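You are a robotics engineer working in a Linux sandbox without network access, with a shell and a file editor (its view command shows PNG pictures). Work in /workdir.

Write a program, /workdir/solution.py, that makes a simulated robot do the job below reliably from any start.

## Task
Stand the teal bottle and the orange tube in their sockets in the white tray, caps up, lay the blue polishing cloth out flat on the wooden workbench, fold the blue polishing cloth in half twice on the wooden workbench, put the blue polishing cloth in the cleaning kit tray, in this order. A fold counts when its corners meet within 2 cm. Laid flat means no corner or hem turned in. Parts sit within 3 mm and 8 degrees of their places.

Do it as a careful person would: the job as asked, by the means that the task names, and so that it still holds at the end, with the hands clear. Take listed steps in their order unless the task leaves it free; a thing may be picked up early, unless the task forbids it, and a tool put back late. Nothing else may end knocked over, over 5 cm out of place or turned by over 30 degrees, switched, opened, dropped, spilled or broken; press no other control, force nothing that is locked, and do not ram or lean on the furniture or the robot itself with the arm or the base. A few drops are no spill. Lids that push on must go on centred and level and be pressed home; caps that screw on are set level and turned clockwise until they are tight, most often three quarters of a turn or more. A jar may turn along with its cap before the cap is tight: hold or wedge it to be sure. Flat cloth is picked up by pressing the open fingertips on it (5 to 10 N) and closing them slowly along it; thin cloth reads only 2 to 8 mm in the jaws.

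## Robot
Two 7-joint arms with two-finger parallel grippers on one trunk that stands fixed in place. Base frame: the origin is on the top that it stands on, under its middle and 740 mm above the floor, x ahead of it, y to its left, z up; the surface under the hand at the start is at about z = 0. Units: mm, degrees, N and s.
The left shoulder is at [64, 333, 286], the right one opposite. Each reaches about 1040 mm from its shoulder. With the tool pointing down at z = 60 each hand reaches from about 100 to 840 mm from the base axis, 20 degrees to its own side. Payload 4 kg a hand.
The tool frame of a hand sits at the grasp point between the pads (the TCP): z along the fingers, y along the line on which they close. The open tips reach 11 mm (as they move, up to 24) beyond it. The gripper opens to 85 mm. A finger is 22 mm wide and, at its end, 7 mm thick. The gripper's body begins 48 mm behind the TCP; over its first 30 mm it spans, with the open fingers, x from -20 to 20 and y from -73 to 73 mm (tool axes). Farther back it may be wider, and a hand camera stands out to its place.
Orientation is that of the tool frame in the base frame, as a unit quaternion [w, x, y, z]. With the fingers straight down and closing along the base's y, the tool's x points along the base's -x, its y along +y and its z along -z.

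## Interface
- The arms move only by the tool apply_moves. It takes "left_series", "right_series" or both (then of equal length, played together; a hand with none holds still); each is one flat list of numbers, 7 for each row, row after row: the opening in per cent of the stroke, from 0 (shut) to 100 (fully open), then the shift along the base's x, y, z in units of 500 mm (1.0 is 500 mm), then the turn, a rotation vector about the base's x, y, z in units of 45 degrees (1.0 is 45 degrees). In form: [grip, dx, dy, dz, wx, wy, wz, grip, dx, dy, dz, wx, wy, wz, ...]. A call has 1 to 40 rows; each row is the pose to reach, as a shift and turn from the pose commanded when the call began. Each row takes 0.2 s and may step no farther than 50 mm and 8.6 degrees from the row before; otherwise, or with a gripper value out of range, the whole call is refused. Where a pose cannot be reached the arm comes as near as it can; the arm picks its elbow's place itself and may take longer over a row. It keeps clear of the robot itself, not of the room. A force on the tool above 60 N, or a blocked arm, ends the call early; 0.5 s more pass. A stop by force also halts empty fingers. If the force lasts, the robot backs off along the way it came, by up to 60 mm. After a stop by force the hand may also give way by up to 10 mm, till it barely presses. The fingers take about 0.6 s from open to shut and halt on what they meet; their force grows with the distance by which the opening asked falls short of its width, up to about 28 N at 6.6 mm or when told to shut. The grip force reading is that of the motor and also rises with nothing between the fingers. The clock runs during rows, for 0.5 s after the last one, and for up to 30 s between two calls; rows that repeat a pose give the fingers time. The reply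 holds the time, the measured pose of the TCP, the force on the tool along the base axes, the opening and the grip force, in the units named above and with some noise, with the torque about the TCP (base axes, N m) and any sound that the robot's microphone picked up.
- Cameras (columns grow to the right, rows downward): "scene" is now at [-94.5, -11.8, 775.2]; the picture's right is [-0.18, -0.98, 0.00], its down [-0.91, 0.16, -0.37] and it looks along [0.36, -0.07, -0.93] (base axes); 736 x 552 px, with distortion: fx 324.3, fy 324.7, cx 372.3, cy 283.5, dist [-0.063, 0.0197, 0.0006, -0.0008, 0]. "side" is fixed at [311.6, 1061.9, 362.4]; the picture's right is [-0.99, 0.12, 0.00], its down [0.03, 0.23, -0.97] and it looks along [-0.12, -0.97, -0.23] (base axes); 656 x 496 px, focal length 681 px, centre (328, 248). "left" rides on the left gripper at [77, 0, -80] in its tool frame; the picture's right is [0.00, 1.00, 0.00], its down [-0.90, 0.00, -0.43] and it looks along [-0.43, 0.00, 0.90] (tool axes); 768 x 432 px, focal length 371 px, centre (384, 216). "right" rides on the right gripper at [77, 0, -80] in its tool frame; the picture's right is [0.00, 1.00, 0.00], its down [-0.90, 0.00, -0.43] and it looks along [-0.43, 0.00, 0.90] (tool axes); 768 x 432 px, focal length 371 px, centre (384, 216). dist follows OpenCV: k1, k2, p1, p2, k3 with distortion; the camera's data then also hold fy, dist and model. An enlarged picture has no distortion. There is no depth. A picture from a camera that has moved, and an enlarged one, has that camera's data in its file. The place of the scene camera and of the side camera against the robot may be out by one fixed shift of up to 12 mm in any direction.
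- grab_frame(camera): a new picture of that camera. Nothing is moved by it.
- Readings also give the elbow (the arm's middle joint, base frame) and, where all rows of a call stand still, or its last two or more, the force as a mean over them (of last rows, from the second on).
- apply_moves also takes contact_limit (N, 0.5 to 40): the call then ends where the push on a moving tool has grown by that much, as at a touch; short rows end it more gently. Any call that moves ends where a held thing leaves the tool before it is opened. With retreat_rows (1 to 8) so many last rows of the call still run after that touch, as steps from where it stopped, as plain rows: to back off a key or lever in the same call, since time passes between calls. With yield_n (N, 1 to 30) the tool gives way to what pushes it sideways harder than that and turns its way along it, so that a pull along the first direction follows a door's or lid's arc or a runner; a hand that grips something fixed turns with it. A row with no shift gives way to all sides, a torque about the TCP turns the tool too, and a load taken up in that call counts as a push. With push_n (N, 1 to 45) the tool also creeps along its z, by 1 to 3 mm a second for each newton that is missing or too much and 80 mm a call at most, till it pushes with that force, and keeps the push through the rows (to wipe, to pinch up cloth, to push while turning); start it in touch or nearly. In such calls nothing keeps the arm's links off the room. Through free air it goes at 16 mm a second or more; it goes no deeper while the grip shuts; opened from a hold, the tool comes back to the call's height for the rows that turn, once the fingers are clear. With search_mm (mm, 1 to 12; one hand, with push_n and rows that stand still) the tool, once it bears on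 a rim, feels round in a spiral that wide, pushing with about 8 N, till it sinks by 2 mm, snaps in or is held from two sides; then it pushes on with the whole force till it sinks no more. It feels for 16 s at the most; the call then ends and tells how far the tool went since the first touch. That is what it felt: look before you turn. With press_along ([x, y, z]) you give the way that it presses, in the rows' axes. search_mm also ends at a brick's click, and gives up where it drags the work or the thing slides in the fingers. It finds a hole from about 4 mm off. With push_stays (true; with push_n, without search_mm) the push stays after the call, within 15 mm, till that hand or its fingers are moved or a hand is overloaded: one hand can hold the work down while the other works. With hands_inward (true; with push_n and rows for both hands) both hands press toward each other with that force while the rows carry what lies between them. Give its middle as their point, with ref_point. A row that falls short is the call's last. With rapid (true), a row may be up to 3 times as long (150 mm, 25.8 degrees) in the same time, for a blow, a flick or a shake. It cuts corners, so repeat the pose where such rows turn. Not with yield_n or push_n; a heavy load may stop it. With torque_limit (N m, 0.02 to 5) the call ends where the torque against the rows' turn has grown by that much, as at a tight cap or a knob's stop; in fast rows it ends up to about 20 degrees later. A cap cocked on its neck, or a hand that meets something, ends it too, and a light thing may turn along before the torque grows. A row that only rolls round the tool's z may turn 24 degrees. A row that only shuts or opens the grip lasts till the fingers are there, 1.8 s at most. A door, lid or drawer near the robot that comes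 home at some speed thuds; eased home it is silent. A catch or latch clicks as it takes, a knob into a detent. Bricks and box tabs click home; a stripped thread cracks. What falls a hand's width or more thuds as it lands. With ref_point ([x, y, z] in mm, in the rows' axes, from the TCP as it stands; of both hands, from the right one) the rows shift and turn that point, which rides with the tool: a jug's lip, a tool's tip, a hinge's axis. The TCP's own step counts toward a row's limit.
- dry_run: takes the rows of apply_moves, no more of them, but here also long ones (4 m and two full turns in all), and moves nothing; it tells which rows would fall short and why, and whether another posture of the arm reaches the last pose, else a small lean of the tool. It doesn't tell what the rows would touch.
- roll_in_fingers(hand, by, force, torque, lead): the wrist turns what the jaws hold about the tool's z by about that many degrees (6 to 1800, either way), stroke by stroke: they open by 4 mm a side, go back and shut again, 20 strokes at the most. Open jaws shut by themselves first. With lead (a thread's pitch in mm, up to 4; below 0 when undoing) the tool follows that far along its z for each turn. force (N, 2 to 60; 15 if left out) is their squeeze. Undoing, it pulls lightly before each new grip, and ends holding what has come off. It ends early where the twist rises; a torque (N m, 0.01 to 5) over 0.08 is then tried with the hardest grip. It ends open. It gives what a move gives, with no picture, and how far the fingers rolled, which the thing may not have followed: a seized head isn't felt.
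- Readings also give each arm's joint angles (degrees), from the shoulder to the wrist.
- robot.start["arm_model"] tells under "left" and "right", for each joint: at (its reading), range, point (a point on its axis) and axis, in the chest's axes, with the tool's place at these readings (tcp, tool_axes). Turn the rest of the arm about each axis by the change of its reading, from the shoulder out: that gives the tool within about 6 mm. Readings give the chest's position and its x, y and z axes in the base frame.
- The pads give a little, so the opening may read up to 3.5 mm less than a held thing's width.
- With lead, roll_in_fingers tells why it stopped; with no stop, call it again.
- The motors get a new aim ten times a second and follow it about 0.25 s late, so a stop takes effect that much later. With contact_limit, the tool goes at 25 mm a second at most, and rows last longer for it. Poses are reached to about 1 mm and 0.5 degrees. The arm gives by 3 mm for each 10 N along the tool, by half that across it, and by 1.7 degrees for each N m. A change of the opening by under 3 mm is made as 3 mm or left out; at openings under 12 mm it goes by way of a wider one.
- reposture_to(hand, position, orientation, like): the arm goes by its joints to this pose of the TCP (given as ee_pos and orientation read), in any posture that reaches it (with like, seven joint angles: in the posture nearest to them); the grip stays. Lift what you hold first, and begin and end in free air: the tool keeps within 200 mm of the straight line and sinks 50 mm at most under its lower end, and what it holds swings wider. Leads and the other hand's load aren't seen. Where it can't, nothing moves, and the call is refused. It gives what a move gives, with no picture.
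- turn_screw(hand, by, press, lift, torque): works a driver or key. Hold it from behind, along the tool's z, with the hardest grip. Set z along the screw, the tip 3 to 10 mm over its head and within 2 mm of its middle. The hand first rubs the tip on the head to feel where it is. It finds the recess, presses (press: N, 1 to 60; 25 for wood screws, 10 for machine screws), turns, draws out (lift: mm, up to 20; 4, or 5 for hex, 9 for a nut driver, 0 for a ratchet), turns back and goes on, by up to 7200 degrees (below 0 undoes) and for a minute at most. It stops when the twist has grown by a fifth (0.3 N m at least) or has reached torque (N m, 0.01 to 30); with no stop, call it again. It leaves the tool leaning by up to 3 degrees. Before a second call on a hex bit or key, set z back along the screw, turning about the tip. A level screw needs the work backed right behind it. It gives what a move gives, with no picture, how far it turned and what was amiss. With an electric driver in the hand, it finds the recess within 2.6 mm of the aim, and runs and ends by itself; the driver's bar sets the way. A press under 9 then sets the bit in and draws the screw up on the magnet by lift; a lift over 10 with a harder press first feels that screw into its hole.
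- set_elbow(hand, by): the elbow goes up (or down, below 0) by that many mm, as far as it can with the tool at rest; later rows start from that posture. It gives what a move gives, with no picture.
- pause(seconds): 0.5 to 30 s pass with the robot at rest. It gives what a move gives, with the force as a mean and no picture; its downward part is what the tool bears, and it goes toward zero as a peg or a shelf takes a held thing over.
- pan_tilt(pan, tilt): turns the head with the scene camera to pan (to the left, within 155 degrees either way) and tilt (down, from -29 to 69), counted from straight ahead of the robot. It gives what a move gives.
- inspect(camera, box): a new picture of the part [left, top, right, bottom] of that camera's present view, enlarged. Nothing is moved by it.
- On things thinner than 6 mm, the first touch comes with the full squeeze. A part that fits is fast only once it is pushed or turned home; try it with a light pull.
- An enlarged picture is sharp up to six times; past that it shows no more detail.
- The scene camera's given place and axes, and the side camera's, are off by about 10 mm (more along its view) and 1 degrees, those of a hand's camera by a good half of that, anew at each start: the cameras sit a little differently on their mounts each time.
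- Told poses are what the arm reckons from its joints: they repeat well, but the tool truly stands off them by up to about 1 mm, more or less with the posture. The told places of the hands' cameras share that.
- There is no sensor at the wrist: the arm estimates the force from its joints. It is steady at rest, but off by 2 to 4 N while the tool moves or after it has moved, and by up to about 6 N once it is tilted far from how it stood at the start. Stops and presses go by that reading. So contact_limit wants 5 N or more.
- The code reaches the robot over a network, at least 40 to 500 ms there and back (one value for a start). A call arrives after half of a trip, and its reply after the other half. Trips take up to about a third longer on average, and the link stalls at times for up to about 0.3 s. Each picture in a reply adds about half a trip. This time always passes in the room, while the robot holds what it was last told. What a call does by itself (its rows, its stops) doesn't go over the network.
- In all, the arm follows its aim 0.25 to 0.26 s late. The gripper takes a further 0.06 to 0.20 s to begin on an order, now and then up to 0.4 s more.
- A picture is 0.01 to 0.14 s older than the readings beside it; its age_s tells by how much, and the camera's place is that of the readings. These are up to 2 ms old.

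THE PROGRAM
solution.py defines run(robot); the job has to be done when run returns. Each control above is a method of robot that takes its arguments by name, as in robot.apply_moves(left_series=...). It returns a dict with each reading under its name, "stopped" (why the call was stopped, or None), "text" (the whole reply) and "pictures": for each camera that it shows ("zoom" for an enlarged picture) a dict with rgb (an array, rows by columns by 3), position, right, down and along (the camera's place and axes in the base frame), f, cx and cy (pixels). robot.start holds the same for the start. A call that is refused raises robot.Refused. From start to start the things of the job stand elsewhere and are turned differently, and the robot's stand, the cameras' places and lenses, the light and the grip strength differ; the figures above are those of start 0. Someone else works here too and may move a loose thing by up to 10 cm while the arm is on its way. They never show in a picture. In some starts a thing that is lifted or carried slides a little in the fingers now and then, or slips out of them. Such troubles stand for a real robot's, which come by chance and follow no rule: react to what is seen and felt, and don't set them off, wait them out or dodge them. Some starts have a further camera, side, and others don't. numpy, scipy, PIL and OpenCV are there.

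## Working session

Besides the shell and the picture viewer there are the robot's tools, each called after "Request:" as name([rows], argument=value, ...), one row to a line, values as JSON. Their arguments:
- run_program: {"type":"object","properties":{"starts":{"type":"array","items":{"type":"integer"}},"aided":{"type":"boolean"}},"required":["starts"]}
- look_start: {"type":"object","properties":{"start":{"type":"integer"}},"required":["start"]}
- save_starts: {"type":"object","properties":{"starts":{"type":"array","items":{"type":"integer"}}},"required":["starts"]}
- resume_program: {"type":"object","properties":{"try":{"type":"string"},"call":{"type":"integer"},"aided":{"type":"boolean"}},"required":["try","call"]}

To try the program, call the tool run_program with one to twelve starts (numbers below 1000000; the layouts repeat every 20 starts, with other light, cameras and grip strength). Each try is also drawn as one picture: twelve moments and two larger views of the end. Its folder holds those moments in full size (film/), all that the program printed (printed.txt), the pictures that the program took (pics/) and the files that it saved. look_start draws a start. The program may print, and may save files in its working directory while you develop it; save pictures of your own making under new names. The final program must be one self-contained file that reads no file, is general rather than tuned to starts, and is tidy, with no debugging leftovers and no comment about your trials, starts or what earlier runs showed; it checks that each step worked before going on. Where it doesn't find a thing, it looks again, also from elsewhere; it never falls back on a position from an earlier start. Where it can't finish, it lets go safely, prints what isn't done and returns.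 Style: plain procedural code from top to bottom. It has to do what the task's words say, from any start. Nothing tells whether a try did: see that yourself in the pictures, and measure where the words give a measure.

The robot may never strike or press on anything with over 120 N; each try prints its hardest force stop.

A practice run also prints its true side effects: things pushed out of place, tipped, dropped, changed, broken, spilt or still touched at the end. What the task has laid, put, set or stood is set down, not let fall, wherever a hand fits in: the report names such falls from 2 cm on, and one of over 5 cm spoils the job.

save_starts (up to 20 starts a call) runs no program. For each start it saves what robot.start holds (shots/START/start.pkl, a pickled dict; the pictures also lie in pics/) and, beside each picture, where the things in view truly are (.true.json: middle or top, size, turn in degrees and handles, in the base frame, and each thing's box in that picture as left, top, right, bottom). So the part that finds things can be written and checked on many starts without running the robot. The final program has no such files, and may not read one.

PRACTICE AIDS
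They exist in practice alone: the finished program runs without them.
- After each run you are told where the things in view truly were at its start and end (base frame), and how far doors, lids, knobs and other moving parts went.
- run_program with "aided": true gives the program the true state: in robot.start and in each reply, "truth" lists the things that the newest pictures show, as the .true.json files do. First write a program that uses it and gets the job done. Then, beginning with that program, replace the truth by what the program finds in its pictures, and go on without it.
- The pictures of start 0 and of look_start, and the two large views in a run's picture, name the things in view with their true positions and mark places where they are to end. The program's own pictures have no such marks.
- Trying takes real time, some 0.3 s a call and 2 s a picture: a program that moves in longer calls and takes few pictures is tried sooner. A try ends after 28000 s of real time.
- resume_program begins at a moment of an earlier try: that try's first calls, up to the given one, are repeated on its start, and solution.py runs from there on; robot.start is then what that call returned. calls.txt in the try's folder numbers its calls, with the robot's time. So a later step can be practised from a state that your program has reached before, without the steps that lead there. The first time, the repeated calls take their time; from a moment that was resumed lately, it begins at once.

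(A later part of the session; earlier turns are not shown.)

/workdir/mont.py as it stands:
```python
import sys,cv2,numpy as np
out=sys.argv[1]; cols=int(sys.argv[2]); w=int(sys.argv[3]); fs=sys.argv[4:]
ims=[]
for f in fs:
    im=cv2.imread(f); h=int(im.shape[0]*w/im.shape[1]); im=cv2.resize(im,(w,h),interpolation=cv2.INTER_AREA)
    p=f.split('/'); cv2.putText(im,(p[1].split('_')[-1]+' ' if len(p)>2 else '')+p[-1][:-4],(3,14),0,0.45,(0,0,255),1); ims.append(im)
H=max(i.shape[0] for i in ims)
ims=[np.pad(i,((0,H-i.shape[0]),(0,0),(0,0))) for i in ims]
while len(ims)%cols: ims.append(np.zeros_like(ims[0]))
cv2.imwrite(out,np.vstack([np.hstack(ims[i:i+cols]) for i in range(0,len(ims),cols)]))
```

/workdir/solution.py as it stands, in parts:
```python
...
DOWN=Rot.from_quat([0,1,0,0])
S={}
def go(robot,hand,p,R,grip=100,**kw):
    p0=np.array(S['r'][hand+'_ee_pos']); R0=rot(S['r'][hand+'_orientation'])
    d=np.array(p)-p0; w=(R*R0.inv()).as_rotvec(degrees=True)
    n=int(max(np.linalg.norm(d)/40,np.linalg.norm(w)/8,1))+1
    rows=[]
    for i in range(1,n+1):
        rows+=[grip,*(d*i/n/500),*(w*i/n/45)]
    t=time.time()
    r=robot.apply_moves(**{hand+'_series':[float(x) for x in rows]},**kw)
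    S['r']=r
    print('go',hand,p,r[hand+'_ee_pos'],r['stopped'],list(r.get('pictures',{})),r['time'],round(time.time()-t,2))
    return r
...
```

View /workdir/v/a.png

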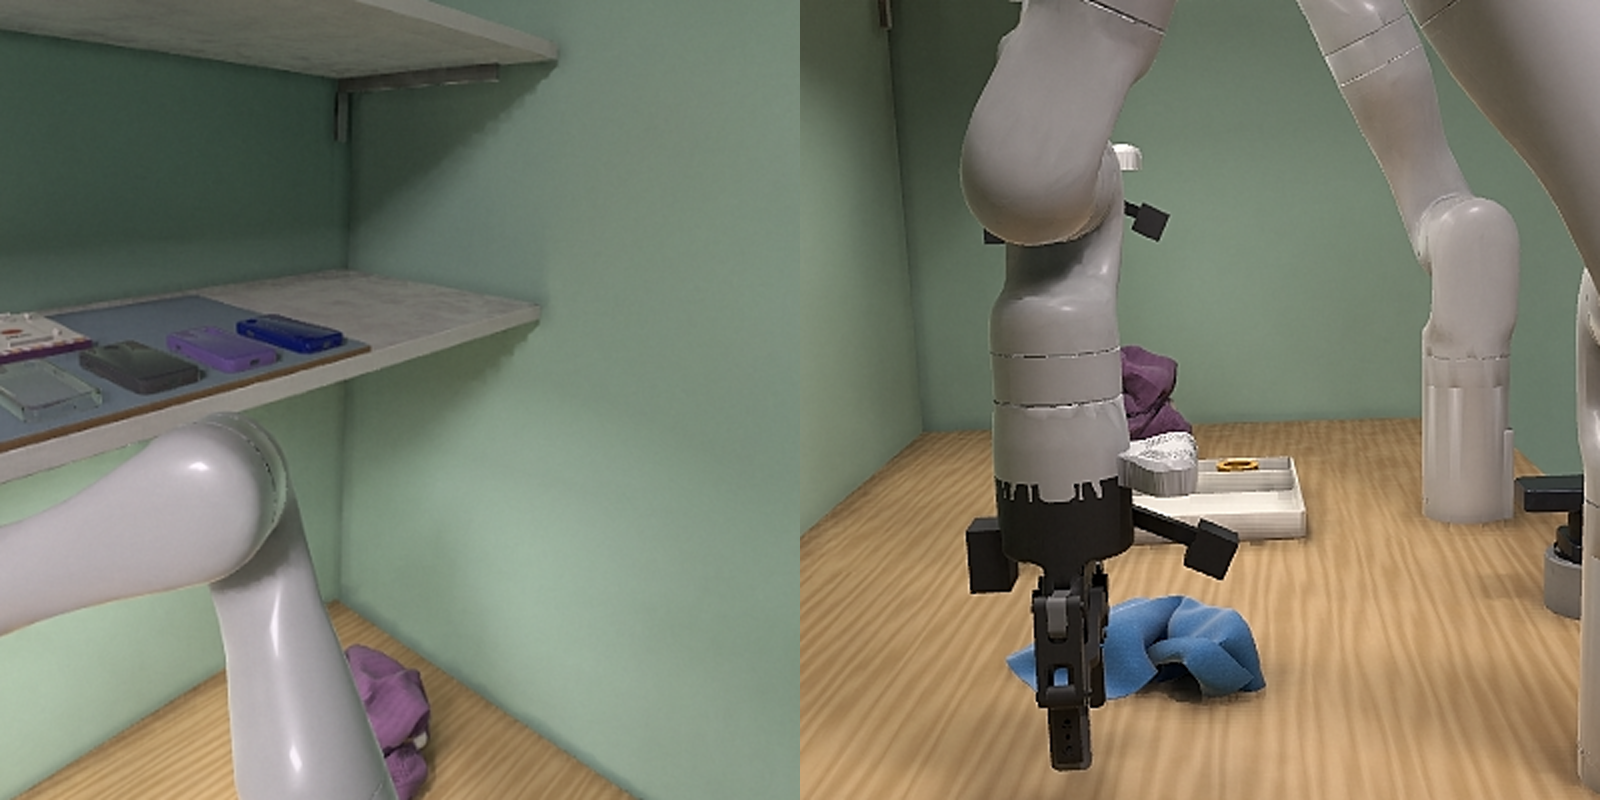

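```bash
cd /workdir; python3 - <<'E'
import cv2,json,numpy as np
def ray(n,u,v):
    c=json.load(open(f'runs/003_start0/pics/{n}.json'))
    K=np.array([[c['f'],0,c['cx']],[0,c.get('fy',c['f']),c['cy']],[0,0,1]])
    p=cv2.undistortPoints(np.array([[[u,v]]],float),K,np.array(c.get('dist',[0]*5),float))[0,0]
    return np.array(c['position']),np.array(c['right'])*p[0]+np.array(c['down'])*p[1]+np.array(c['along'])
def hit(n,u,v,ax,val):
    o,d=ray(n,u,v); return (o+d*(val-o[ax])/d[ax]).round()
print('bench corner',hit('006_scene',367.5,450,2,0))
for u,v in [(470,310),(470,303),(374,285)]: print(hit('006_scene',u,v,1,-925))
print('side px', [hit('018_side',30+(u-800)/2,v/2,1,300) for u,v in [(1072,770),(968,520),(972,592),(1222,580),(1238,540),(1197,470),(1190,495),(1003,545),(1130,545),(1030,562),(992,350),(1120,350),(960,170)]])
print('bracket',hit('018_side',73,15,0,735))
E
```

```text
bench corner [ 747. -881.    0.]
[ 364. -925.  641.]
[ 365. -925.  662.]
[ 755. -925.  664.]
side px [array([412., 300.,  19.]), array([460., 300., 172.]), array([461., 300., 130.]), array([320., 300., 132.]), array([311., 300., 156.]), array([333., 300., 198.]), array([337., 300., 183.]), array([442., 300., 157.]), array([372., 300., 155.]), array([428., 300., 147.]), array([441., 300., 267.]), array([372., 300., 266.]), array([451., 300., 363.])]
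bracket [ 735. -823.  536.]
```

```bash
cd /workdir
python3 - <<'E'
s=open('solution.py').read()
s=s[:s.index('def run')]
s=s.replace("""print('go',hand,p,r[hand+'_ee_pos'],r['stopped'],list(r.get('pictures',{})),r['time'],round(time.time()-t,2))""","""print('go',hand,p,r[hand+'_ee_pos'],r['stopped'],r[hand+'_elbow'],r[hand+'_joint angles'],r['time'],[k for k in r if 'leant' in k])""")
s+='''
def yaw(a): return Rot.from_euler('z',a,degrees=True)*DOWN
def run(robot):
    S['r']=robot.start
    for h,sg in (('left',1),('right',-1)):
        r=go(robot,h,[330,sg*400,170],DOWN)
        r=robot.set_elbow(hand=h,by=-200); S['r']=r; print(r[h+'_elbow'],r[h+'_joint angles'],r['time'],r['text'][-200:])
        for p,a in [((400,100,150),0),((520,150,100),0),((220,150,100),0),((500,0,100),0),((500,0,100),45),((500,0,100),-45),((400,300,100),0),((330,400,170),0)]:
            go(robot,h,[p[0],sg*p[1],p[2]],yaw(a))
            if S['r'][h+'_elbow'][2]>570:
                r=robot.set_elbow(hand=h,by=-100); S['r']=r; print('set',r[h+'_elbow'])
'''
open('solution.py','w').write(s)
E
```

```text
(no output)
```

Request:
run_program(starts=[0], aided=true)

```text
start 0: the program ran to its end; ended at 52 s after 22 calls; force stops 0; side effects: none; picture: runs/004_start0/film.png
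truly, at the start (base frame, mm): teal mist bottle middle [478.0, -210.0, 16.0], turned -84.0 degrees; orange swab tube middle [330.0, -205.0, 9.0], turned 0.0 degrees; blue polishing cloth middle [364.0, 90.0, 16.0], its own corners [[296.0, 162.0, 13.0], [351.0, 89.0, 1.0], [385.0, -76.0, 1.0], [431.0, 176.0, 1.0]], 36% lying open; wooden workbench top [339.0, -135.0, 0.0], turned 90.0 degrees; cleaning kit tray top [340.0, -353.0, 4.0], turned 90.0 degrees; cleaning kit tray middle [340.0, -385.0, 15.0], turned -90.0 degrees
truly, at the end (base frame, mm): teal mist bottle middle [478.0, -210.0, 16.0], turned -84.0 degrees; orange swab tube middle [330.0, -205.0, 9.0], turned 0.0 degrees; blue polishing cloth middle [364.0, 90.0, 16.0], its own corners [[296.0, 162.0, 13.0], [351.0, 89.0, 1.0], [385.0, -76.0, 1.0], [431.0, 176.0, 1.0]], 36% lying open; wooden workbench top [339.0, -135.0, 0.0], turned 90.0 degrees; cleaning kit tray top [340.0, -353.0, 4.0], turned 90.0 degrees; cleaning kit tray middle [340.0, -385.0, 15.0], turned -90.0 degrees; purple t-shirt middle [469.0, -717.0, 44.0], its own corners (two of the hem, then the upper outer ends) [[562.0, -709.0, 4.0], [458.0, -736.0, 2.0], [549.0, -589.0, 12.0], [537.0, -777.0, 1.0]], the middle of its top edge [358.0, -686.0, 4.0], 12% lying open
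 [-10.1, 68.3]
go left [400, 100, 150] [400.1, 99.6, 150.0] None [396.1, 405.2, 527.9] [165.3, -55.7, 94.3, 108.2, 57.8, 76.7, 91.6] 8.4 []
go left [520, 150, 100] [520.3, 151.0, 100.1] None [422.9, 446.1, 465.1] [160.3, -65.6, 99.9, 95.4, 66.3, 78.6, 108.8] 10.3 []
go left [220, 150, 100] [219.3, 150.1, 100.0] None [365.1, 374.8, 572.1] [169.3, -48.0, 90.8, 141.8, 61.6, 57.9, 57.6] 13.0 []
set [433.1, 371.0, 476.9]
go left [500, 0, 100] [431.9, 37.0, 100.3] None [458.1, 349.9, 423.0] [175.4, -71.9, 90.5, 99.5, 72.2, 86.6, 85.8] 17.2 []
go left [500, 0, 100] [435.5, 36.4, 100.7] None [457.0, 350.2, 424.0] [175.5, -71.8, 90.9, 98.9, 72.1, 86.4, 84.1] 18.3 []
go left [500, 0, 100] [442.1, 35.1, 100.8] None [463.0, 351.9, 403.9] [175.3, -74.6, 87.8, 97.9, 74.3, 89.4, 87.9] 19.4 []
go left [400, 300, 100] [400.1, 300.1, 100.5] None [351.0, 612.1, 399.1] [134.5, -75.2, 78.2, 125.0, 71.7, 90.7, 99.0] 21.8 []
go left [330, 400, 170] [329.7, 399.3, 170.1] None [225.1, 692.2, 424.9] [113.3, -71.5, 61.0, 129.0, 57.3, 98.9, 110.4] 23.5 []
go right [330, -400, 170] [330.1, -399.7, 170.4] None [99.8, -425.1, 694.0] [-62.4, 14.8, -56.0, 126.1, 16.7, 46.6, 175.7] 26.4 []
[173.0, -672.0, 504.1] [-69.5, 59.6, -106.8, 125.8, 55.9, 84.5, 120.7] 29.6 6, -106.8, 125.8, 55.9, 84.5, 120.7]
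right_elbow: [173.0, -672.0, 504.1]
chest position: [0.0, 0.0, 285.9]
chest axes: [[1.0, 0.0, 0.0], [0.0, 1.0, 0.0], [0.0, 0.0, 1.0]]
head pan, tilt: [-10.1, 68.3]
go right [400, -100, 150] [399.7, -99.5, 149.7] None [393.0, -405.1, 532.2] [-10.9, 55.1, -83.0, 105.3, 57.1, 75.8, 92.0] 32.3 []
go right [520, -150, 100] [520.8, -151.3, 99.8] None [421.0, -443.1, 471.1] [-15.8, 64.8, -77.3, 91.8, 64.4, 77.7, 109.6] 34.1 []
go right [220, -150, 100] [219.8, -150.0, 100.3] None [360.2, -374.1, 578.2] [-6.2, 46.9, -85.5, 138.5, 60.9, 56.9, 58.3] 36.7 []
set [429.0, -372.0, 484.0]
go right [500, 0, 100] [499.4, -0.3, 99.1] None [465.0, -311.0, 399.2] [4.3, 75.3, -87.8, 79.1, 75.1, 91.0, 96.9] 41.3 []
go right [500, 0, 100] [499.5, 0.1, 99.9] None [469.1, -313.0, 385.2] [4.1, 77.2, -91.0, 79.5, 77.5, 93.1, 141.0] 43.4 []
go right [500, 0, 100] [500.1, 0.3, 100.5] None [459.2, -310.0, 419.0] [4.4, 72.4, -83.5, 79.0, 71.5, 87.4, 52.6] 46.7 []
go right [400, -300, 100] [400.4, -300.0, 100.2] None [351.0, -611.0, 401.0] [-42.1, 74.9, -100.0, 121.4, 72.0, 90.3, 99.6] 49.9 []
go right [330, -400, 170] [329.8, -400.4, 169.3] None [219.9, -691.9, 429.0] [-64.1, 70.9, -116.1, 126.2, 59.2, 97.8, 111.5] 51.7 []
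```

```bash
cd /workdir; cat runs/004_start0/printed.txt
```

```text
go left [330, 400, 170] [329.6, 400.2, 168.8] None [100.0, 455.2, 685.9] [101.9, -18.9, 106.2, 129.0, 24.5, 48.3, 168.3] 2.9 []
[180.9, 676.8, 491.8] [107.7, -61.5, 69.2, 128.9, 55.4, 86.7, 119.0] 5.9 6.6, -30.6, 93.3, 14.6, 64.1, 136.9]
right_elbow: [243.9, -307.9, 663.0]
chest position: [0.0, 0.0, 285.9]
chest axes: [[1.0, 0.0, 0.0], [0.0, 1.0, 0.0], [0.0, 0.0, 1.0]]
head pan, tilt: [-10.1, 68.3]
go left [400, 100, 150] [400.1, 99.6, 150.0] None [396.1, 405.2, 527.9] [165.3, -55.7, 94.3, 108.2, 57.8, 76.7, 91.6] 8.4 []
go left [520, 150, 100] [520.3, 151.0, 100.1] None [422.9, 446.1, 465.1] [160.3, -65.6, 99.9, 95.4, 66.3, 78.6, 108.8] 10.3 []
go left [220, 150, 100] [219.3, 150.1, 100.0] None [365.1, 374.8, 572.1] [169.3, -48.0, 90.8, 141.8, 61.6, 57.9, 57.6] 13.0 []
set [433.1, 371.0, 476.9]
go left [500, 0, 100] [431.9, 37.0, 100.3] None [458.1, 349.9, 423.0] [175.4, -71.9, 90.5, 99.5, 72.2, 86.6, 85.8] 17.2 []
go left [500, 0, 100] [435.5, 36.4, 100.7] None [457.0, 350.2, 424.0] [175.5, -71.8, 90.9, 98.9, 72.1, 86.4, 84.1] 18.3 []
go left [500, 0, 100] [442.1, 35.1, 100.8] None [463.0, 351.9, 403.9] [175.3, -74.6, 87.8, 97.9, 74.3, 89.4, 87.9] 19.4 []
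go left [400, 300, 100] [400.1, 300.1, 100.5] None [351.0, 612.1, 399.1] [134.5, -75.2, 78.2, 125.0, 71.7, 90.7, 99.0] 21.8 []
go left [330, 400, 170] [329.7, 399.3, 170.1] None [225.1, 692.2, 424.9] [113.3, -71.5, 61.0, 129.0, 57.3, 98.9, 110.4] 23.5 []
go right [330, -400, 170] [330.1, -399.7, 170.4] None [99.8, -425.1, 694.0] [-62.4, 14.8, -56.0, 126.1, 16.7, 46.6, 175.7] 26.4 []
[173.0, -672.0, 504.1] [-69.5, 59.6, -106.8, 125.8, 55.9, 84.5, 120.7] 29.6 6, -106.8, 125.8, 55.9, 84.5, 120.7]
right_elbow: [173.0, -672.0, 504.1]
chest position: [0.0, 0.0, 285.9]
chest axes: [[1.0, 0.0, 0.0], [0.0, 1.0, 0.0], [0.0, 0.0, 1.0]]
head pan, tilt: [-10.1, 68.3]
go right [400, -100, 150] [399.7, -99.5, 149.7] None [393.0, -405.1, 532.2] [-10.9, 55.1, -83.0, 105.3, 57.1, 75.8, 92.0] 32.3 []
go right [520, -150, 100] [520.8, -151.3, 99.8] None [421.0, -443.1, 471.1] [-15.8, 64.8, -77.3, 91.8, 64.4, 77.7, 109.6] 34.1 []
go right [220, -150, 100] [219.8, -150.0, 100.3] None [360.2, -374.1, 578.2] [-6.2, 46.9, -85.5, 138.5, 60.9, 56.9, 58.3] 36.7 []
set [429.0, -372.0, 484.0]
go right [500, 0, 100] [499.4, -0.3, 99.1] None [465.0, -311.0, 399.2] [4.3, 75.3, -87.8, 79.1, 75.1, 91.0, 96.9] 41.3 []
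go right [500, 0, 100] [499.5, 0.1, 99.9] None [469.1, -313.0, 385.2] [4.1, 77.2, -91.0, 79.5, 77.5, 93.1, 141.0] 43.4 []
go right [500, 0, 100] [500.1, 0.3, 100.5] None [459.2, -310.0, 419.0] [4.4, 72.4, -83.5, 79.0, 71.5, 87.4, 52.6] 46.7 []
go right [400, -300, 100] [400.4, -300.0, 100.2] None [351.0, -611.0, 401.0] [-42.1, 74.9, -100.0, 121.4, 72.0, 90.3, 99.6] 49.9 []
go right [330, -400, 170] [329.8, -400.4, 169.3] None [219.9, -691.9, 429.0] [-64.1, 70.9, -116.1, 126.2, 59.2, 97.8, 111.5] 51.7 []
```

```bash
cd /workdir; python3 - <<'E'
import pickle,numpy as np
for s in range(20):
    d=pickle.load(open(f'shots/{s}/start.pkl','rb'))
    print(s,'L',np.round(d['left_joint angles']).astype(int),np.round(d['left_elbow']).astype(int),'R',np.round(d['right_joint angles']).astype(int),np.round(d['right_elbow']).astype(int), d['left_orientation'][1],d['right_orientation'][1],'side' in d['pictures'])
E
```

```text
0 L [ 55 -13  27 112   6  80 151] [ 11 410 696] R [  9  27 -31  93  15  64 137] [ 244 -308  664] -0.001 0.0 True
1 L [-42  36 -72 102  36  70 139] [232 497 632] R [ 16  28 -24  90  12  65 137] [ 249 -281  659] 0.0 0.0 True
2 L [  28   28   55   98  -25   67 -146] [242 242 655] R [ 27  31 -17  82   9  68 135] [ 257 -237  646] 0.0 -0.001 True
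3 L [   3   26   43   97  -19   65 -135] [246 327 663] R [ 45  25  -2  91   1  64 133] [ 190 -207  667] -0.001 -0.002 True
4 L [  41   14   54  106  -12   66 -163] [144 267 693] R [ 16  28 -24  90  12  65 137] [ 248 -282  659] 0.0 0.0 True
5 L [-129  -42  -74  102  -41   92 -121] [234 100 593] R [ 11  26 -29  89  13  68 137] [ 240 -300  665] -0.002 -0.001 True
6 L [-54  35 -72  95  34  76 155] [190 525 635] R [ 24  30 -18  84  10  67 136] [ 254 -248  650] -0.001 0.0 True
7 L [ -5  -6 -24 106  -3  79 161] [ 10 332 704] R [ 16  28 -25  89  12  66 136] [ 252 -280  657] -0.001 -0.001 True
8 L [-57  43 -93 105  44  81 134] [202 574 598] R [ 21  29 -20  87  10  66 137] [ 250 -261  655] -0.001 -0.001 True
9 L [  28   29   54   97  -25   67 -147] [245 240 653] R [ 15  28 -26  90  13  65 137] [ 248 -287  660] 0.001 -0.001 True
10 L [  29   29   55   97  -26   68 -148] [248 235 650] R [ 19  29 -23  88  12  66 136] [ 253 -270  655] -0.001 0.0 True
11 L [-39  31 -64 102  30  66 146] [217 468 651] R [ 11  27 -29  92  14  64 137] [ 246 -299  662] -0.001 -0.001 True
12 L [-36  29 -60 101  28  65 147] [218 454 656] R [ 39  18  -5  90   2  72 136] [ 166 -251  685] 0.0 -0.001 True
13 L [-56  44 -75  81  43  86 163] [213 577 590] R [ 41  20  -4  90   2  70 134] [ 174 -238  680] 0.0 0.0 True
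14 L [-44  46 -86 102  47  79 128] [264 546 584] R [ 38  19  -6  93   2  68 136] [ 169 -253  685] 0.0 -0.001 True
15 L [-45  46 -86 102  47  78 129] [260 548 585] R [ 24  30 -18  85  10  67 137] [ 252 -250  652] -0.001 0.0 True
16 L [-39  34 -69 101  34  69 140] [237 483 636] R [ 43  20  -2  88   1  71 135] [ 170 -234  680] -0.003 0.0 True
17 L [-12  17 -37 108  12  59 150] [173 361 690] R [ 20  17 -21 106   7  59 136] [ 172 -294  690] 0.001 0.0 True
18 L [  20   24   45  100  -18   64 -150] [226 276 669] R [ 18  29 -23  88  12  66 136] [ 252 -274  656] 0.0 0.0 True
19 L [-42  52 -97  96  51  92 123] [293 557 553] R [ 30  17 -13  96   4  67 135] [ 170 -271  688] -0.001 -0.001 True
```

```bash
cd /workdir; cat > kin.py <<'E'
import numpy as np,pickle
from scipy.spatial.transform import Rotation as Rot
d=pickle.load(open('/workdir/shots/0/start.pkl','rb'))
M=d['arm_model']; CH=np.array(d['chest position'])
DOWN=np.diag([-1.,1,-1])
def rv(v): return Rot.from_rotvec(v,degrees=True).as_matrix()
def yaw(a): return rv([0,0,a])@DOWN
def fk(h,q):
    m=M[h]; R=np.eye(3); t=CH.copy(); P=[];A=[]
    for p,a,dq in zip(np.array(m['point']),np.array(m['axis']),np.array(q)-m['at']):
        P.append(R@p+t); A.append(R@a)
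        T=rv(a*dq); t=t+R@(p-T@p); R=R@T
    return R@m['tcp']+t,R@np.array(m['tool_axes']).T,np.array(P),np.array(A)
def track(h,q,p1,R1,W=np.ones(7)):
    q=np.array(q,float); p0,R0,_,_=fk(h,q); w=Rot.from_matrix(R1@R0.T).as_rotvec(degrees=True)
    n=int(max(np.linalg.norm(p1-p0)/15,np.linalg.norm(w)/4))+1; Q=[]
    for s in list(np.arange(1,n+1)/n)+[1]:
        p,R,P,A=fk(h,q)
        e=np.r_[(p0+(np.array(p1)-p0)*s-p)/1000,Rot.from_matrix(rv(w*s)@R0@R.T).as_rotvec()]
        J=np.vstack([np.cross(A,p-P).T/1000,A.T])*W
        q=q+np.degrees(W*(J.T@np.linalg.solve(J@J.T+1e-5*np.eye(6),e))); Q.append(q)
    return np.array(Q)
if __name__=='__main__':
    np.set_printoptions(suppress=True,precision=0)
    q=[-69.5, 59.6, -106.8, 125.8, 55.9, 84.5, 120.7]
    print(fk('right',q)[0],fk('right',q)[2][3])
    data=[([400,-100,150],0,[-10.9, 55.1, -83.0, 105.3, 57.1, 75.8, 92.0]),([520,-150,100],0,[-15.8, 64.8, -77.3, 91.8, 64.4, 77.7, 109.6]),([220,-150,100],0,[-6.2, 46.9, -85.5, 138.5, 60.9, 56.9, 58.3]),None,
    ([500,0,100],0,[4.3, 75.3, -87.8, 79.1, 75.1, 91.0, 96.9]),([500,0,100],45,[4.1, 77.2, -91.0, 79.5, 77.5, 93.1, 141.0]),([500,0,100],-45,[4.4, 72.4, -83.5, 79.0, 71.5, 87.4, 52.6]),([400,-300,100],0,[-42.1, 74.9, -100.0, 121.4, 72.0, 90.3, 99.6]),([330,-400,170],0,[-64.1, 70.9, -116.1, 126.2, 59.2, 97.8, 111.5])]
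    for x in data:
        if x is None: q=None; continue
        p,a,qq=x
        if q is not None:
            Q=track('right',q,np.array(p),yaw(a)); print(Q[-1],np.array(qq),fk('right',Q[-1])[2][3],fk('right',qq)[2][3])
        q=qq
E
python3 kin.py
```

```text
[ 330. -400.  170.] [ 173. -672.  504.]
[-11.  55. -83. 105.  57.  76.  92.] [-11.  55. -83. 105.  57.  76.  92.] [ 392. -406.  533.] [ 393. -405.  532.]
[-16.  65. -77.  92.  65.  78. 109.] [-16.  65. -77.  92.  64.  78. 110.] [ 421. -442.  471.] [ 421. -443.  471.]
[ -7.  47. -86. 138.  61.  57.  59.] [ -6.  47. -86. 138.  61.  57.  58.] [ 361. -376.  577.] [ 360. -374.  578.]
[  4.  78. -92.  79.  78.  94. 141.] [  4.  77. -91.  80.  78.  93. 141.] [ 469. -312.  382.] [ 469. -313.  385.]
[  4.  72. -83.  79.  71.  87.  53.] [  4.  72. -84.  79.  72.  87.  53.] [ 458. -311.  422.] [ 459. -310.  419.]
[ -42.   75. -100.  121.   72.   90.   99.] [ -42.   75. -100.  121.   72.   90.  100.] [ 351. -611.  403.] [ 352. -611.  402.]
[ -64.   71. -116.  126.   59.   98.  111.] [ -64.   71. -116.  126.   59.   98.  112.] [ 222. -691.  430.] [ 220. -692.  429.]
```

```bash
cd /workdir
mkdir -p src; cat > src/a_base.py <<'E'
import numpy as np
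import cv2
from scipy.spatial.transform import Rotation

UP = np.array([0.0, 0.0, 1.0])
DOWN = np.diag([-1.0, 1.0, -1.0])
HANDS = ("left", "right")
SIDE = {"left": 1.0, "right": -1.0}
STROKE = 85.0
CEILING = 555.0          # joint centres stay this low, under the wall shelf

state = {}


class Trouble(Exception):
    """A step that cannot be carried on."""


# ---------------------------------------------------------------- geometry

def unit(v):
    v = np.asarray(v, float)
    return v / max(np.linalg.norm(v), 1e-9)


def turn(vector):
    return Rotation.from_rotvec(np.asarray(vector, float), degrees=True).as_matrix()


def turn_between(r0, r1):
    return Rotation.from_matrix(r1 @ r0.T).as_rotvec(degrees=True)


def heading(v):
    return np.degrees(np.arctan2(v[1], v[0]))


def toward(angle):
    return np.array([np.cos(np.radians(angle)), np.sin(np.radians(angle))])


def wrap(angle, period=360.0):
    return (angle + period / 2) % period - period / 2


def at(xy, z):
    return np.array([xy[0], xy[1], z], float)


def attitude(yaw, lean=0.0):
    """Fingers down with the camera looking toward yaw; lean swings the tips that way."""
    return turn([0, 0, yaw]) @ turn([0, -lean, 0]) @ DOWN


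def tip_reach(gap):
    """How far the fingertips stand beyond the TCP at this opening."""
    return np.sqrt(57.0 ** 2 - (gap / 2 - 6.0) ** 2) - 32.8


# -------------------------------------------------------------------- arms

def call(name, **arguments):
    reply = getattr(state["robot"], name)(**arguments)
    if "left_ee_pos" in reply:
        state["now"] = reply
    return reply


def pose(hand):
    w, x, y, z = state["now"][hand + "_orientation"]
    return np.array(state["now"][hand + "_ee_pos"], float), Rotation.from_quat([x, y, z, w]).as_matrix()


def joints(hand):
    return np.array(state["now"][hand + "_joint angles"], float)


def gap(hand):
    return state["now"][hand + "_finger_gap"]


def force(hand):
    return np.array(state["now"][hand + "_contact_force"], float)


def forward(hand, q):
    """Tool place, tool axes, joint points and joint axes for these joint angles."""
    model = state["model"][hand]
    r, t = np.eye(3), state["chest"].copy()
    points, axes = [], []
    for p, a, change in zip(np.array(model["point"]), np.array(model["axis"]), np.asarray(q) - model["at"]):
        points.append(r @ p + t)
        axes.append(r @ a)
        step = cv2.Rodrigues(a * np.radians(change))[0]
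        t = t + r @ (p - step @ p)
        r = r @ step
    return r @ model["tcp"] + t, r @ np.array(model["tool_axes"]).T, np.array(points), np.array(axes)


def follow(hand, q, poses):
    """The postures that the arm goes through along these poses, by least joint motion."""
    postures = []
    for goal, goal_axes in poses:
        for _ in range(2):
            p, r, points, axes = forward(hand, q)
            error = np.r_[(goal - p) / 1000, cv2.Rodrigues(goal_axes @ r.T)[0].ravel()]
            jacobian = np.vstack([np.cross(axes, p - points).T / 1000, axes.T])
            q = q + np.degrees(jacobian.T @ np.linalg.solve(jacobian @ jacobian.T + 1e-5 * np.eye(6), error))
        postures.append(q)
    return np.array(postures)


def steps(starts, routes, speed):
    """Cuts the legs (place, axes, opening) of each hand's route into rows of equal count."""
    rows = {hand: [] for hand in routes}
    last = dict(starts)
    for leg in range(len(next(iter(routes.values())))):
        count = 1
        for hand, route in routes.items():
            (p0, r0), (p1, r1) = last[hand][:2], route[leg][:2]
            count = max(count, np.linalg.norm(p1 - p0) / (speed * 0.2), np.linalg.norm(turn_between(r0, r1)) / 8.0)
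        count = int(np.ceil(count))
        for hand, route in routes.items():
            (p0, r0), (p1, r1, opening) = last[hand][:2], route[leg]
            spin = turn_between(r0, r1)
            for share in np.arange(1, count + 1) / count:
                rows[hand].append((p0 + share * (p1 - p0), turn(share * spin) @ r0, opening))
            last[hand] = route[leg]
    return rows


def play(rows, **options):
    """Sends rows of (place, axes, opening in mm) for one or both hands."""
    base = {hand: pose(hand) for hand in rows}
    total = len(next(iter(rows.values())))
    done = 0
    while done < total:
        count = min(40, total - done)
        for hand in rows:
            for i in range(1, count):
                if np.linalg.norm(turn_between(base[hand][1], rows[hand][done + i][1])) > 120:
                    count = i
                    break
        series = {}
        for hand in rows:
            flat = []
            for p, r, opening in rows[hand][done:done + count]:
                flat += [np.clip(100 * opening / STROKE, 0, 100), *((p - base[hand][0]) / 500),
                         *(turn_between(base[hand][1], r) / 45)]
            series[hand + "_series"] = [float(v) for v in flat]
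            base[hand] = rows[hand][done + count - 1][:2]
            state["opening"][hand] = rows[hand][done + count - 1][2]
        reply = call("apply_moves", **series, **options)
        trace(reply, list(rows))
        if reply["stopped"]:
            return reply["stopped"]
        done += count
    return None


def leg(hand, p, r=None, opening=None):
    return (np.asarray(p, float), pose(hand)[1] if r is None else r,
            state["opening"][hand] if opening is None else opening)


def travel(routes, speed=220.0, **options):
    return play(steps({hand: pose(hand) for hand in routes}, routes, speed), **options)


def move(hand, p, r=None, opening=None, speed=220.0, **options):
    return travel({hand: [leg(hand, p, r, opening)]}, speed, **options)


def set_fingers(hand, opening):
    p, r = pose(hand)
    return play({hand: [(p, r, opening)]})
E
cat > src/dbg.py <<'E'


def trace(reply, hands):
    print('  t%.0f' % reply['time'], *['%s p%s g%.1f F%s el%d' % (h[0], np.round(reply[h+'_ee_pos']).astype(int), reply[h+'_finger_gap'], np.round(reply[h+'_contact_force']).astype(int), reply[h+'_elbow'][2]) for h in hands], reply['stopped'] or '', *[k for k in reply if 'leant' in k or 'sound' in k or 'heard' in k or 'short' in k])


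def truth(cam='scene', show=True):
    r = state['robot'].grab_frame(camera=cam)
    t = {x['name']: x for x in r.get('truth', [])}
    c = t.get('blue polishing cloth')
    if c and show:
        print('TRUTH', {k: (np.round(v).astype(int).tolist() if isinstance(v, list) else v) for k, v in c.items() if k not in ('name', 'box', 'corners')})
    return t


def begin(robot):
    s = robot.start
    state.update(robot=robot, now=s, chest=np.array(s['chest position'], float),
                 opening={h: (0.0 if s[h+'_finger_force'] > 5 else s[h+'_finger_gap']) for h in HANDS})
    state['model'] = s.get('arm_model') or ARM_MODEL
E
python3 - <<'E'
import pickle
d=pickle.load(open('shots/0/start.pkl','rb'))
open('src/dbg.py','a').write('\n\nARM_MODEL = '+repr(d['arm_model'])+'\n')
E
cat > mk.sh <<'E'
#!/bin/bash
cd /workdir; cat src/[a-z]_*.py src/dbg.py "$1" > solution.py; python3 -c "import ast;ast.parse(open('solution.py').read())"
E
chmod +x mk.sh; mkdir -p t
cat > t/plan0.py <<'E'
import sys; sys.path.insert(0,'/workdir')
import pickle
exec(open('/workdir/src/a_base.py').read())
np.set_printoptions(suppress=True,precision=0)
def clear(h,q,x0):
    p,r,P,A=forward(h,q)
    pts=np.vstack([np.linspace(P[1],P[3],10),np.linspace(P[3],P[5],10)])
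    dx=np.maximum(x0-pts[:,0],0); dz=np.maximum(645-pts[:,2],0)
    return np.hypot(dx,dz).min()-46
for s in range(20):
    d=pickle.load(open(f'/workdir/shots/{s}/start.pkl','rb'))
    state.update(now=d,model=d['arm_model'],chest=np.array(d['chest position']))
    x0=295 if s==17 else 345
    out=[]
    for h in HANDS:
        p,r=pose(h)
        rows=steps({h:(p,r)},{h:[(at(p,170),r,0),(np.array([230,SIDE[h]*540,170]),r,0)][1:]},200)[h]
        Q=follow(h,joints(h),[x[:2] for x in rows])
        out+=[h,round(clear(h,joints(h),x0)),round(min(clear(h,q,x0) for q in Q)),Q[-1],forward(h,Q[-1])[2][3]]
    print(s,*out)
E
python3 t/plan0.py
```

```text
0 left 21 29 [ 60. -26.  94. 130.  33.  53. 193.] [-17. 491. 667.] right -4 2 [-57.   7.  -7. 128.   1.  45. 230.] [  83. -376.  704.]
1 left 16 26 [-113.   40.  -93.  127.   46.   64.  174.] [-54. 572. 611.] right -5 1 [-49.   7.   3. 129.  -0.  45. 232.] [  89. -371.  704.]
2 left -7 1 [   5.   11.   65.  130.  -14.   46. -111.] [143. 332. 699.] right -2 2 [-39.   7.  13. 129.  -2.  45. 234.] [  95. -366.  704.]
3 left -6 8 [  -6.    8.   51.  130.   -9.   45. -117.] [123. 345. 702.] right 30 35 [-14.   7.  42. 130.  -7.  45. 241.] [ 115. -350.  703.]
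4 left -6 10 [   6.   11.   66.  130.  -14.   46. -110.] [144. 331. 698.] right -5 1 [-49.   7.   2. 129.  -0.  45. 232.] [  88. -371.  704.]
5 left 3 15 [-170.  -30.  -90.  127.  -36.   59.  -80.] [270. 279. 648.] right -13 -4 [-53.   7.  -2. 129.   0.  44. 231.] [  86. -373.  704.]
6 left 4 16 [-113.   35.  -89.  127.   42.   60.  180.] [-45. 544. 632.] right -3 1 [-41.   7.  12. 129.  -2.  45. 234.] [  94. -366.  704.]
7 left -2 8 [-32.   7.  21. 129.  -4.  45. 236.] [100. 362. 704.] right -6 0 [-50.   7.   2. 129.  -0.  45. 231.] [  89. -372.  704.]
8 left 30 44 [-107.   59. -107.  127.   55.   84.  157.] [-55. 668. 510.] right -4 0 [-43.   7.   9. 129.  -1.  45. 233.] [  92. -368.  704.]
9 left -8 1 [   5.   11.   65.  130.  -13.   46. -111.] [143. 332. 698.] right -4 1 [-51.   7.   1. 129.  -0.  44. 232.] [  87. -372.  704.]
10 left -7 1 [   6.   11.   66.  130.  -14.   46. -111.] [144. 331. 698.] right -5 0 [-47.   7.   5. 129.  -1.  45. 232.] [  90. -370.  704.]
11 left 8 20 [-113.   27.  -81.  127.   34.   54.  191.] [-22. 498. 663.] right -4 2 [-55.   7.  -4. 129.   1.  45. 231.] [  85. -374.  703.]
12 left 5 17 [-110.   21.  -74.  127.   27.   50.  199.] [ -0. 465. 680.] right -6 4 [-13.   7.  43. 130.  -7.  45. 241.] [ 115. -350.  703.]
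13 left 17 22 [-112.   42.  -94.  127.   47.   66.  173.] [-56. 579. 604.] right 6 13 [-13.   7.  43. 130.  -7.  45. 241.] [ 116. -350.  703.]
14 left 35 44 [-107.   59. -107.  127.   55.   83.  157.] [-56. 667. 511.] right 7 14 [-15.   7.  40. 130.  -7.  45. 240.] [ 113. -352.  703.]
15 left 36 44 [-107.   58. -107.  127.   55.   83.  157.] [-57. 665. 512.] right -4 1 [-41.   7.  12. 129.  -2.  45. 234.] [  94. -366.  704.]
16 left 11 21 [-113.   36.  -90.  127.   43.   61.  179.] [-48. 550. 628.] right 0 8 [-10.   8.  46. 130.  -8.  45. 242.] [ 119. -348.  702.]
17 left -13 2 [-63.   7. -13. 128.   2.  44. 229.] [ 78. 379. 703.] right 1 9 [-34.   7.  19. 129.  -3.  45. 235.] [  98. -363.  704.]
18 left -6 5 [  -2.    9.   55.  130.  -10.   45. -115.] [128. 341. 701.] right -5 0 [-48.   7.   4. 129.  -1.  45. 232.] [  90. -370.  704.]
19 left 33 42 [-100.   71. -117.  127.   58.   98.  146.] [-25. 717. 429.] right 11 19 [-23.   7.  31. 130.  -5.  45. 238.] [ 106. -356.  703.]
```

```bash
cd /workdir; cat >> t/plan0.py <<'E'
print()
READY={}
for h in HANDS:
    q=follow(h,np.array([-69.5, 62, -108, 125.8, 55.9, 87, 118]),[(np.array([260,SIDE[h]*480,200.]),attitude(0))]*8)[-1] if h=='right' else None
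    if q is not None: READY['right']=q; print(q,forward(h,q)[2][3])
for sg in [(1,1,1,1,1,1,1),(1,1,-1,1,-1,1,1),(1,1,1,1,1,1,-1)]:
    q=READY['right']*sg; print(sg,forward('left',q)[0],forward('left',q)[1][:,0],forward('left',q)[2][3])
READY['left']=READY['right']
for s in range(20):
    d=pickle.load(open(f'/workdir/shots/{s}/start.pkl','rb'))
    state.update(now=d,model=d['arm_model'],chest=np.array(d['chest position']))
    x0=295 if s==17 else 345
    out=[]
    for h in HANDS:
        p,r=pose(h); best=None
        for a in (0,40,80):
            rows=steps({h:(p,r)},{h:[(np.array([230,SIDE[h]*520,200]),attitude(SIDE[h]*a),0)]},200)[h]
            Q=follow(h,joints(h),[x[:2] for x in rows]); m=np.abs(Q[-1,6])
            if best is None or m<best[0]: best=(m,Q)
        Q=best[1]
        L=np.linspace(Q[-1],READY[h],30); T=np.array([forward(h,q)[0] for q in L])
        out+=[h,round(min(clear(h,q,x0) for q in Q)),Q[-1],round(min(clear(h,q,x0) for q in L)),T.min(0),T.max(0)]
    print(s,*out)
E
python3 t/plan0.py | tail -25
```

```text
[ -89.   65. -121.  127.   52.   97.  133.] [  49. -709.  468.]
(1, 1, 1, 1, 1, 1, 1) [260. 480. 200.] [-1. -0. -0.] [ 49. 710. 468.]
(1, 1, -1, 1, -1, 1, 1) [-174.  495.  180.] [-0.  1.  0.] [ 49. 714. 458.]
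(1, 1, 1, 1, 1, 1, -1) [260. 480. 200.] [0. 1. 0.] [ 49. 710. 468.]
0 left 27 [ 32.  -2.  81. 129.   3.  51. 147.] 42 [147. 446. 142.] [260. 521. 201.] right 3 [-43.   1.   6. 128.  -0.  51. 149.] 102 [ 166. -520.  156.] [ 260. -430.  200.]
1 left 21 [-119.   12.  -79.  126.   15.   53.  131.] 113 [216. 457. 196.] [260. 520. 201.] right 0 [-34.   1.  15. 128.  -0.  51. 149.] 96 [ 162. -520.  155.] [ 260. -431.  200.]
2 left 0 [  21.   -0.   71.  129.    1.   51. -130.] 49 [144. 443. 144.] [260. 520. 200.] right 1 [-24.   1.  25. 128.  -0.  51. 149.] 88 [ 157. -520.  153.] [ 260. -433.  200.]
3 left 7 [   2.    0.   52.  129.   -0.   51. -130.] 65 [148. 440. 147.] [260. 520. 200.] right 35 [ -0.   0.  50. 129.  -0.  51. 150.] 67 [ 148. -520.  148.] [ 260. -439.  200.]
4 left 11 [  24.   -1.   74.  129.    1.   51. -131.] 47 [144. 444. 143.] [260. 520. 200.] right 0 [-35.   1.  14. 128.  -0.  51. 149.] 96 [ 162. -520.  155.] [ 260. -431.  200.]
5 left 12 [-157.  -27.  -81.  126.  -30.   62.  -87.] 62 [147. 390. 200.] [260. 520. 242.] right -5 [-39.   1.   9. 128.  -0.  51. 149.] 99 [ 165. -520.  156.] [ 260. -430.  200.]
6 left 9 [-115.    8.  -72.  126.   10.   52.  137.] 113 [210. 449. 193.] [260. 520. 200.] right 0 [-26.   1.  23. 128.  -0.  51. 149.] 89 [ 158. -520.  153.] [ 260. -433.  200.]
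7 left 7 [-38.   1.  11. 128.  -0.  51. 149.] 98 [164. 430. 155.] [260. 520. 200.] right 0 [-35.   1.  14. 128.  -0.  51. 149.] 96 [ 162. -520.  155.] [ 260. -431.  200.]
8 left 35 [-117.   34.  -98.  126.   37.   65.  100.] 114 [230. 480. 200.] [260. 520. 202.] right 0 [-28.   1.  20. 128.  -0.  51. 149.] 92 [ 159. -520.  154.] [ 260. -432.  200.]
9 left -1 [  21.   -0.   71.  129.    1.   51. -130.] 50 [144. 443. 143.] [260. 520. 200.] right 1 [-36.   1.  13. 128.  -0.  51. 149.] 97 [ 163. -520.  155.] [ 260. -431.  200.]
10 left -1 [  22.   -0.   72.  129.    1.   51. -130.] 49 [144. 443. 143.] [260. 520. 200.] right 0 [-32.   1.  17. 128.  -0.  51. 149.] 94 [ 161. -520.  154.] [ 260. -431.  200.]
11 left 17 [-99.   4. -52. 126.   4.  51. 144.] 114 [198. 437. 182.] [260. 520. 200.] right 2 [-40.   1.   9. 128.  -0.  51. 149.] 100 [ 165. -520.  156.] [ 260. -430.  200.]
12 left 13 [-90.   3. -43. 126.   3.  51. 145.] 113 [193. 433. 176.] [260. 520. 200.] right 3 [ -5.   0.  44. 129.  -0.  51. 150.] 71 [ 150. -520.  149.] [ 260. -438.  200.]
13 left 17 [-120.   16.  -84.  126.   19.   54.  125.] 112 [222. 464. 198.] [260. 520. 202.] right 11 [ -3.   0.  46. 129.  -0.  51. 150.] 70 [ 149. -520.  148.] [ 260. -439.  200.]
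14 left 37 [-117.   34.  -98.  126.   38.   65.   99.] 114 [230. 480. 200.] [260. 520. 202.] right 14 [ -7.   0.  43. 129.  -0.  51. 150.] 73 [ 150. -520.  149.] [ 260. -438.  200.]
15 left 38 [-117.   34.  -98.  126.   38.   65.   99.] 114 [230. 480. 200.] [260. 520. 202.] right 0 [-26.   1.  23. 128.  -0.  51. 149.] 89 [ 158. -520.  153.] [ 260. -433.  200.]
16 left 17 [-114.    8.  -70.  126.   10.   52.  138.] 113 [209. 448. 192.] [260. 520. 200.] right 7 [ -0.   0.  49. 129.  -0.  51. 150.] 67 [ 148. -520.  148.] [ 260. -439.  200.]
17 left 0 [-53.   1.  -4. 127.   0.  51. 148.] 70 [172. 429. 159.] [260. 520. 200.] right 10 [-26.   1.  23. 128.  -0.  51. 149.] 48 [ 158. -520.  153.] [ 260. -433.  200.]
18 left 5 [   8.   -0.   58.  129.    0.   51. -130.] 60 [146. 441. 146.] [260. 520. 200.] right 0 [-33.   1.  16. 128.  -0.  51. 149.] 95 [ 161. -520.  155.] [ 260. -431.  200.]
19 left 38 [-111.   48. -107.  126.   47.   78.   83.] 114 [230. 480. 200.] [260. 520. 201.] right 17 [-15.   1.  34. 128.  -0.  51. 149.] 80 [ 153. -520.  151.] [ 260. -435.  200.]
```

```bash
cd /workdir; python3 - <<'E'
s=open('src/a_base.py').read()
s=s.replace('''def steps(starts''','''def swung(hand, q, rise):
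    """The posture after the elbow has gone up by that much with the tool at rest."""
    p, r, points, _ = forward(hand, q)
    goal = points[3, 2] + rise
    for _ in range(12):
        _, _, points, axes = forward(hand, q)
        free = np.linalg.svd(np.vstack([np.cross(axes, p - points).T / 1000, axes.T]))[2][-1]
        slope = forward(hand, q + free)[2][3, 2] - points[3, 2]
        if abs(goal - points[3, 2]) < 3 or abs(slope) < 0.2:
            break
        q = follow(hand, q + free * np.clip((goal - points[3, 2]) / slope, -12, 12), [(p, r)])[0]
    return q


def room(hand, postures):
    """The least margin, in about degrees, to joint stops, the shelf and the bench."""
    limits = np.array(state["model"][hand]["range"])
    least = min((postures - limits[:, 0]).min(), (limits[:, 1] - postures).min()) - 3
    for q in list(postures[::2]) + [postures[-1]]:
        points = forward(hand, q)[2]
        for x, _, z in points[[3, 5]]:
            least = min(least, max(CEILING - z, 190 - x) / 4)
        least = min(least, (points[3, 2] - 260) / 4)
    return least


def best_elbow(hand, poses, q=None):
    """How far to move the elbow before going through these poses, and the margin then."""
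    q = joints(hand) if q is None else q
    best = (0, room(hand, follow(hand, q, poses)))
    if best[1] < 0:
        for rise in (-50, 50, -100, 100, -150, 150):
            margin = room(hand, follow(hand, swung(hand, q, rise), poses))
            if margin > best[1] + 1:
                best = (rise, margin)
            if best[1] > 3:
                break
    return best


def steps(starts''')
s=s.replace('''def travel(routes, speed=220.0, **options):
    return play(steps({hand: pose(hand) for hand in routes}, routes, speed), **options)
''','''def travel(routes, speed=220.0, **options):
    """Takes one or both hands along their legs, first moving an elbow that would be in the way."""
    for hand, rows in steps({hand: pose(hand) for hand in routes}, routes, 250.0).items():
        rise, margin = best_elbow(hand, [row[:2] for row in rows])
        if rise or margin < 0: print('  elbow', hand, rise, round(margin))
        if rise:
            call("set_elbow", hand=hand, by=float(rise))
    return play(steps({hand: pose(hand) for hand in routes}, routes, speed), **options)
''')
s+='''

def reposture(hand, q):
    p, r, _, _ = forward(hand, q)
    x, y, z, w = Rotation.from_matrix(r).as_quat()
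    reply = call("reposture_to", hand=hand, position=p.tolist(), orientation=[w, x, y, z], like=[float(v) for v in q])
    trace(reply, [hand])


def lower_elbows():
    """Draws both hands out from under the shelf and swings the elbows out and down."""
    starts = {hand: pose(hand) for hand in HANDS}
    routes = {}
    for hand in HANDS:
        options = [[(np.array([230.0, SIDE[hand] * 520, 200.0]), attitude(SIDE[hand] * yaw), STROKE)]
                   for yaw in (0, 40, 80)]
        routes[hand] = min(options, key=lambda route: abs(follow(
            hand, joints(hand), [row[:2] for row in steps(starts, {hand: route}, 200.0)[hand]])[-1, 6]))
    play(steps(starts, routes, 200.0))
    for hand in HANDS:
        reposture(hand, (joints(hand) + READY) / 2)
        reposture(hand, READY)
'''
s=s.replace('''state = {}''','''READY = np.array([-89.0, 65.0, -121.0, 127.0, 52.0, 97.0, 133.0])

state = {}''')
open('src/a_base.py','w').write(s)
E
cat > t/c1.py <<'E'


def pinch(hand, xy, yaw, width=36.0, push=6.0, lean=0.0):
    r = attitude(yaw, lean)
    travel({hand: [leg(hand, at(xy, 110), r, width), leg(hand, at(xy, tip_reach(width) + 8), r, width)]})
    p, r = pose(hand)
    rows = [(p, r, width)] * 7 + [(p, r, w) for w in np.linspace(width, 0, 8)] + [(p, r, 0)] * 2
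    play({hand: rows}, push_n=push)
    print(state['now']['text'][-300:] if hand == 'right' else '')


def run(robot):
    begin(robot)
    lower_elbows()
    truth()
    cr = np.array([385., -76]); cl = np.array([431., 176])
    pinch('right', cr + 28 * toward(92), 2)
    truth('right')
    pinch('left', cl + 28 * toward(-138), 42)
    truth('left'); truth('side')
    travel({'left': [leg('left', [412, 157, 120])], 'right': [leg('right', [384, -48, 120])]}, speed=120)
    truth('side'); truth()
    travel({'left': [leg('left', [400, 170, 230], attitude(0, 25))], 'right': [leg('right', [400, -60, 230], attitude(0, 25))]}, speed=120)
    truth('side'); truth(); truth('left'); truth('right')
E
./mk.sh t/c1.py
```

```text
(no output)
```

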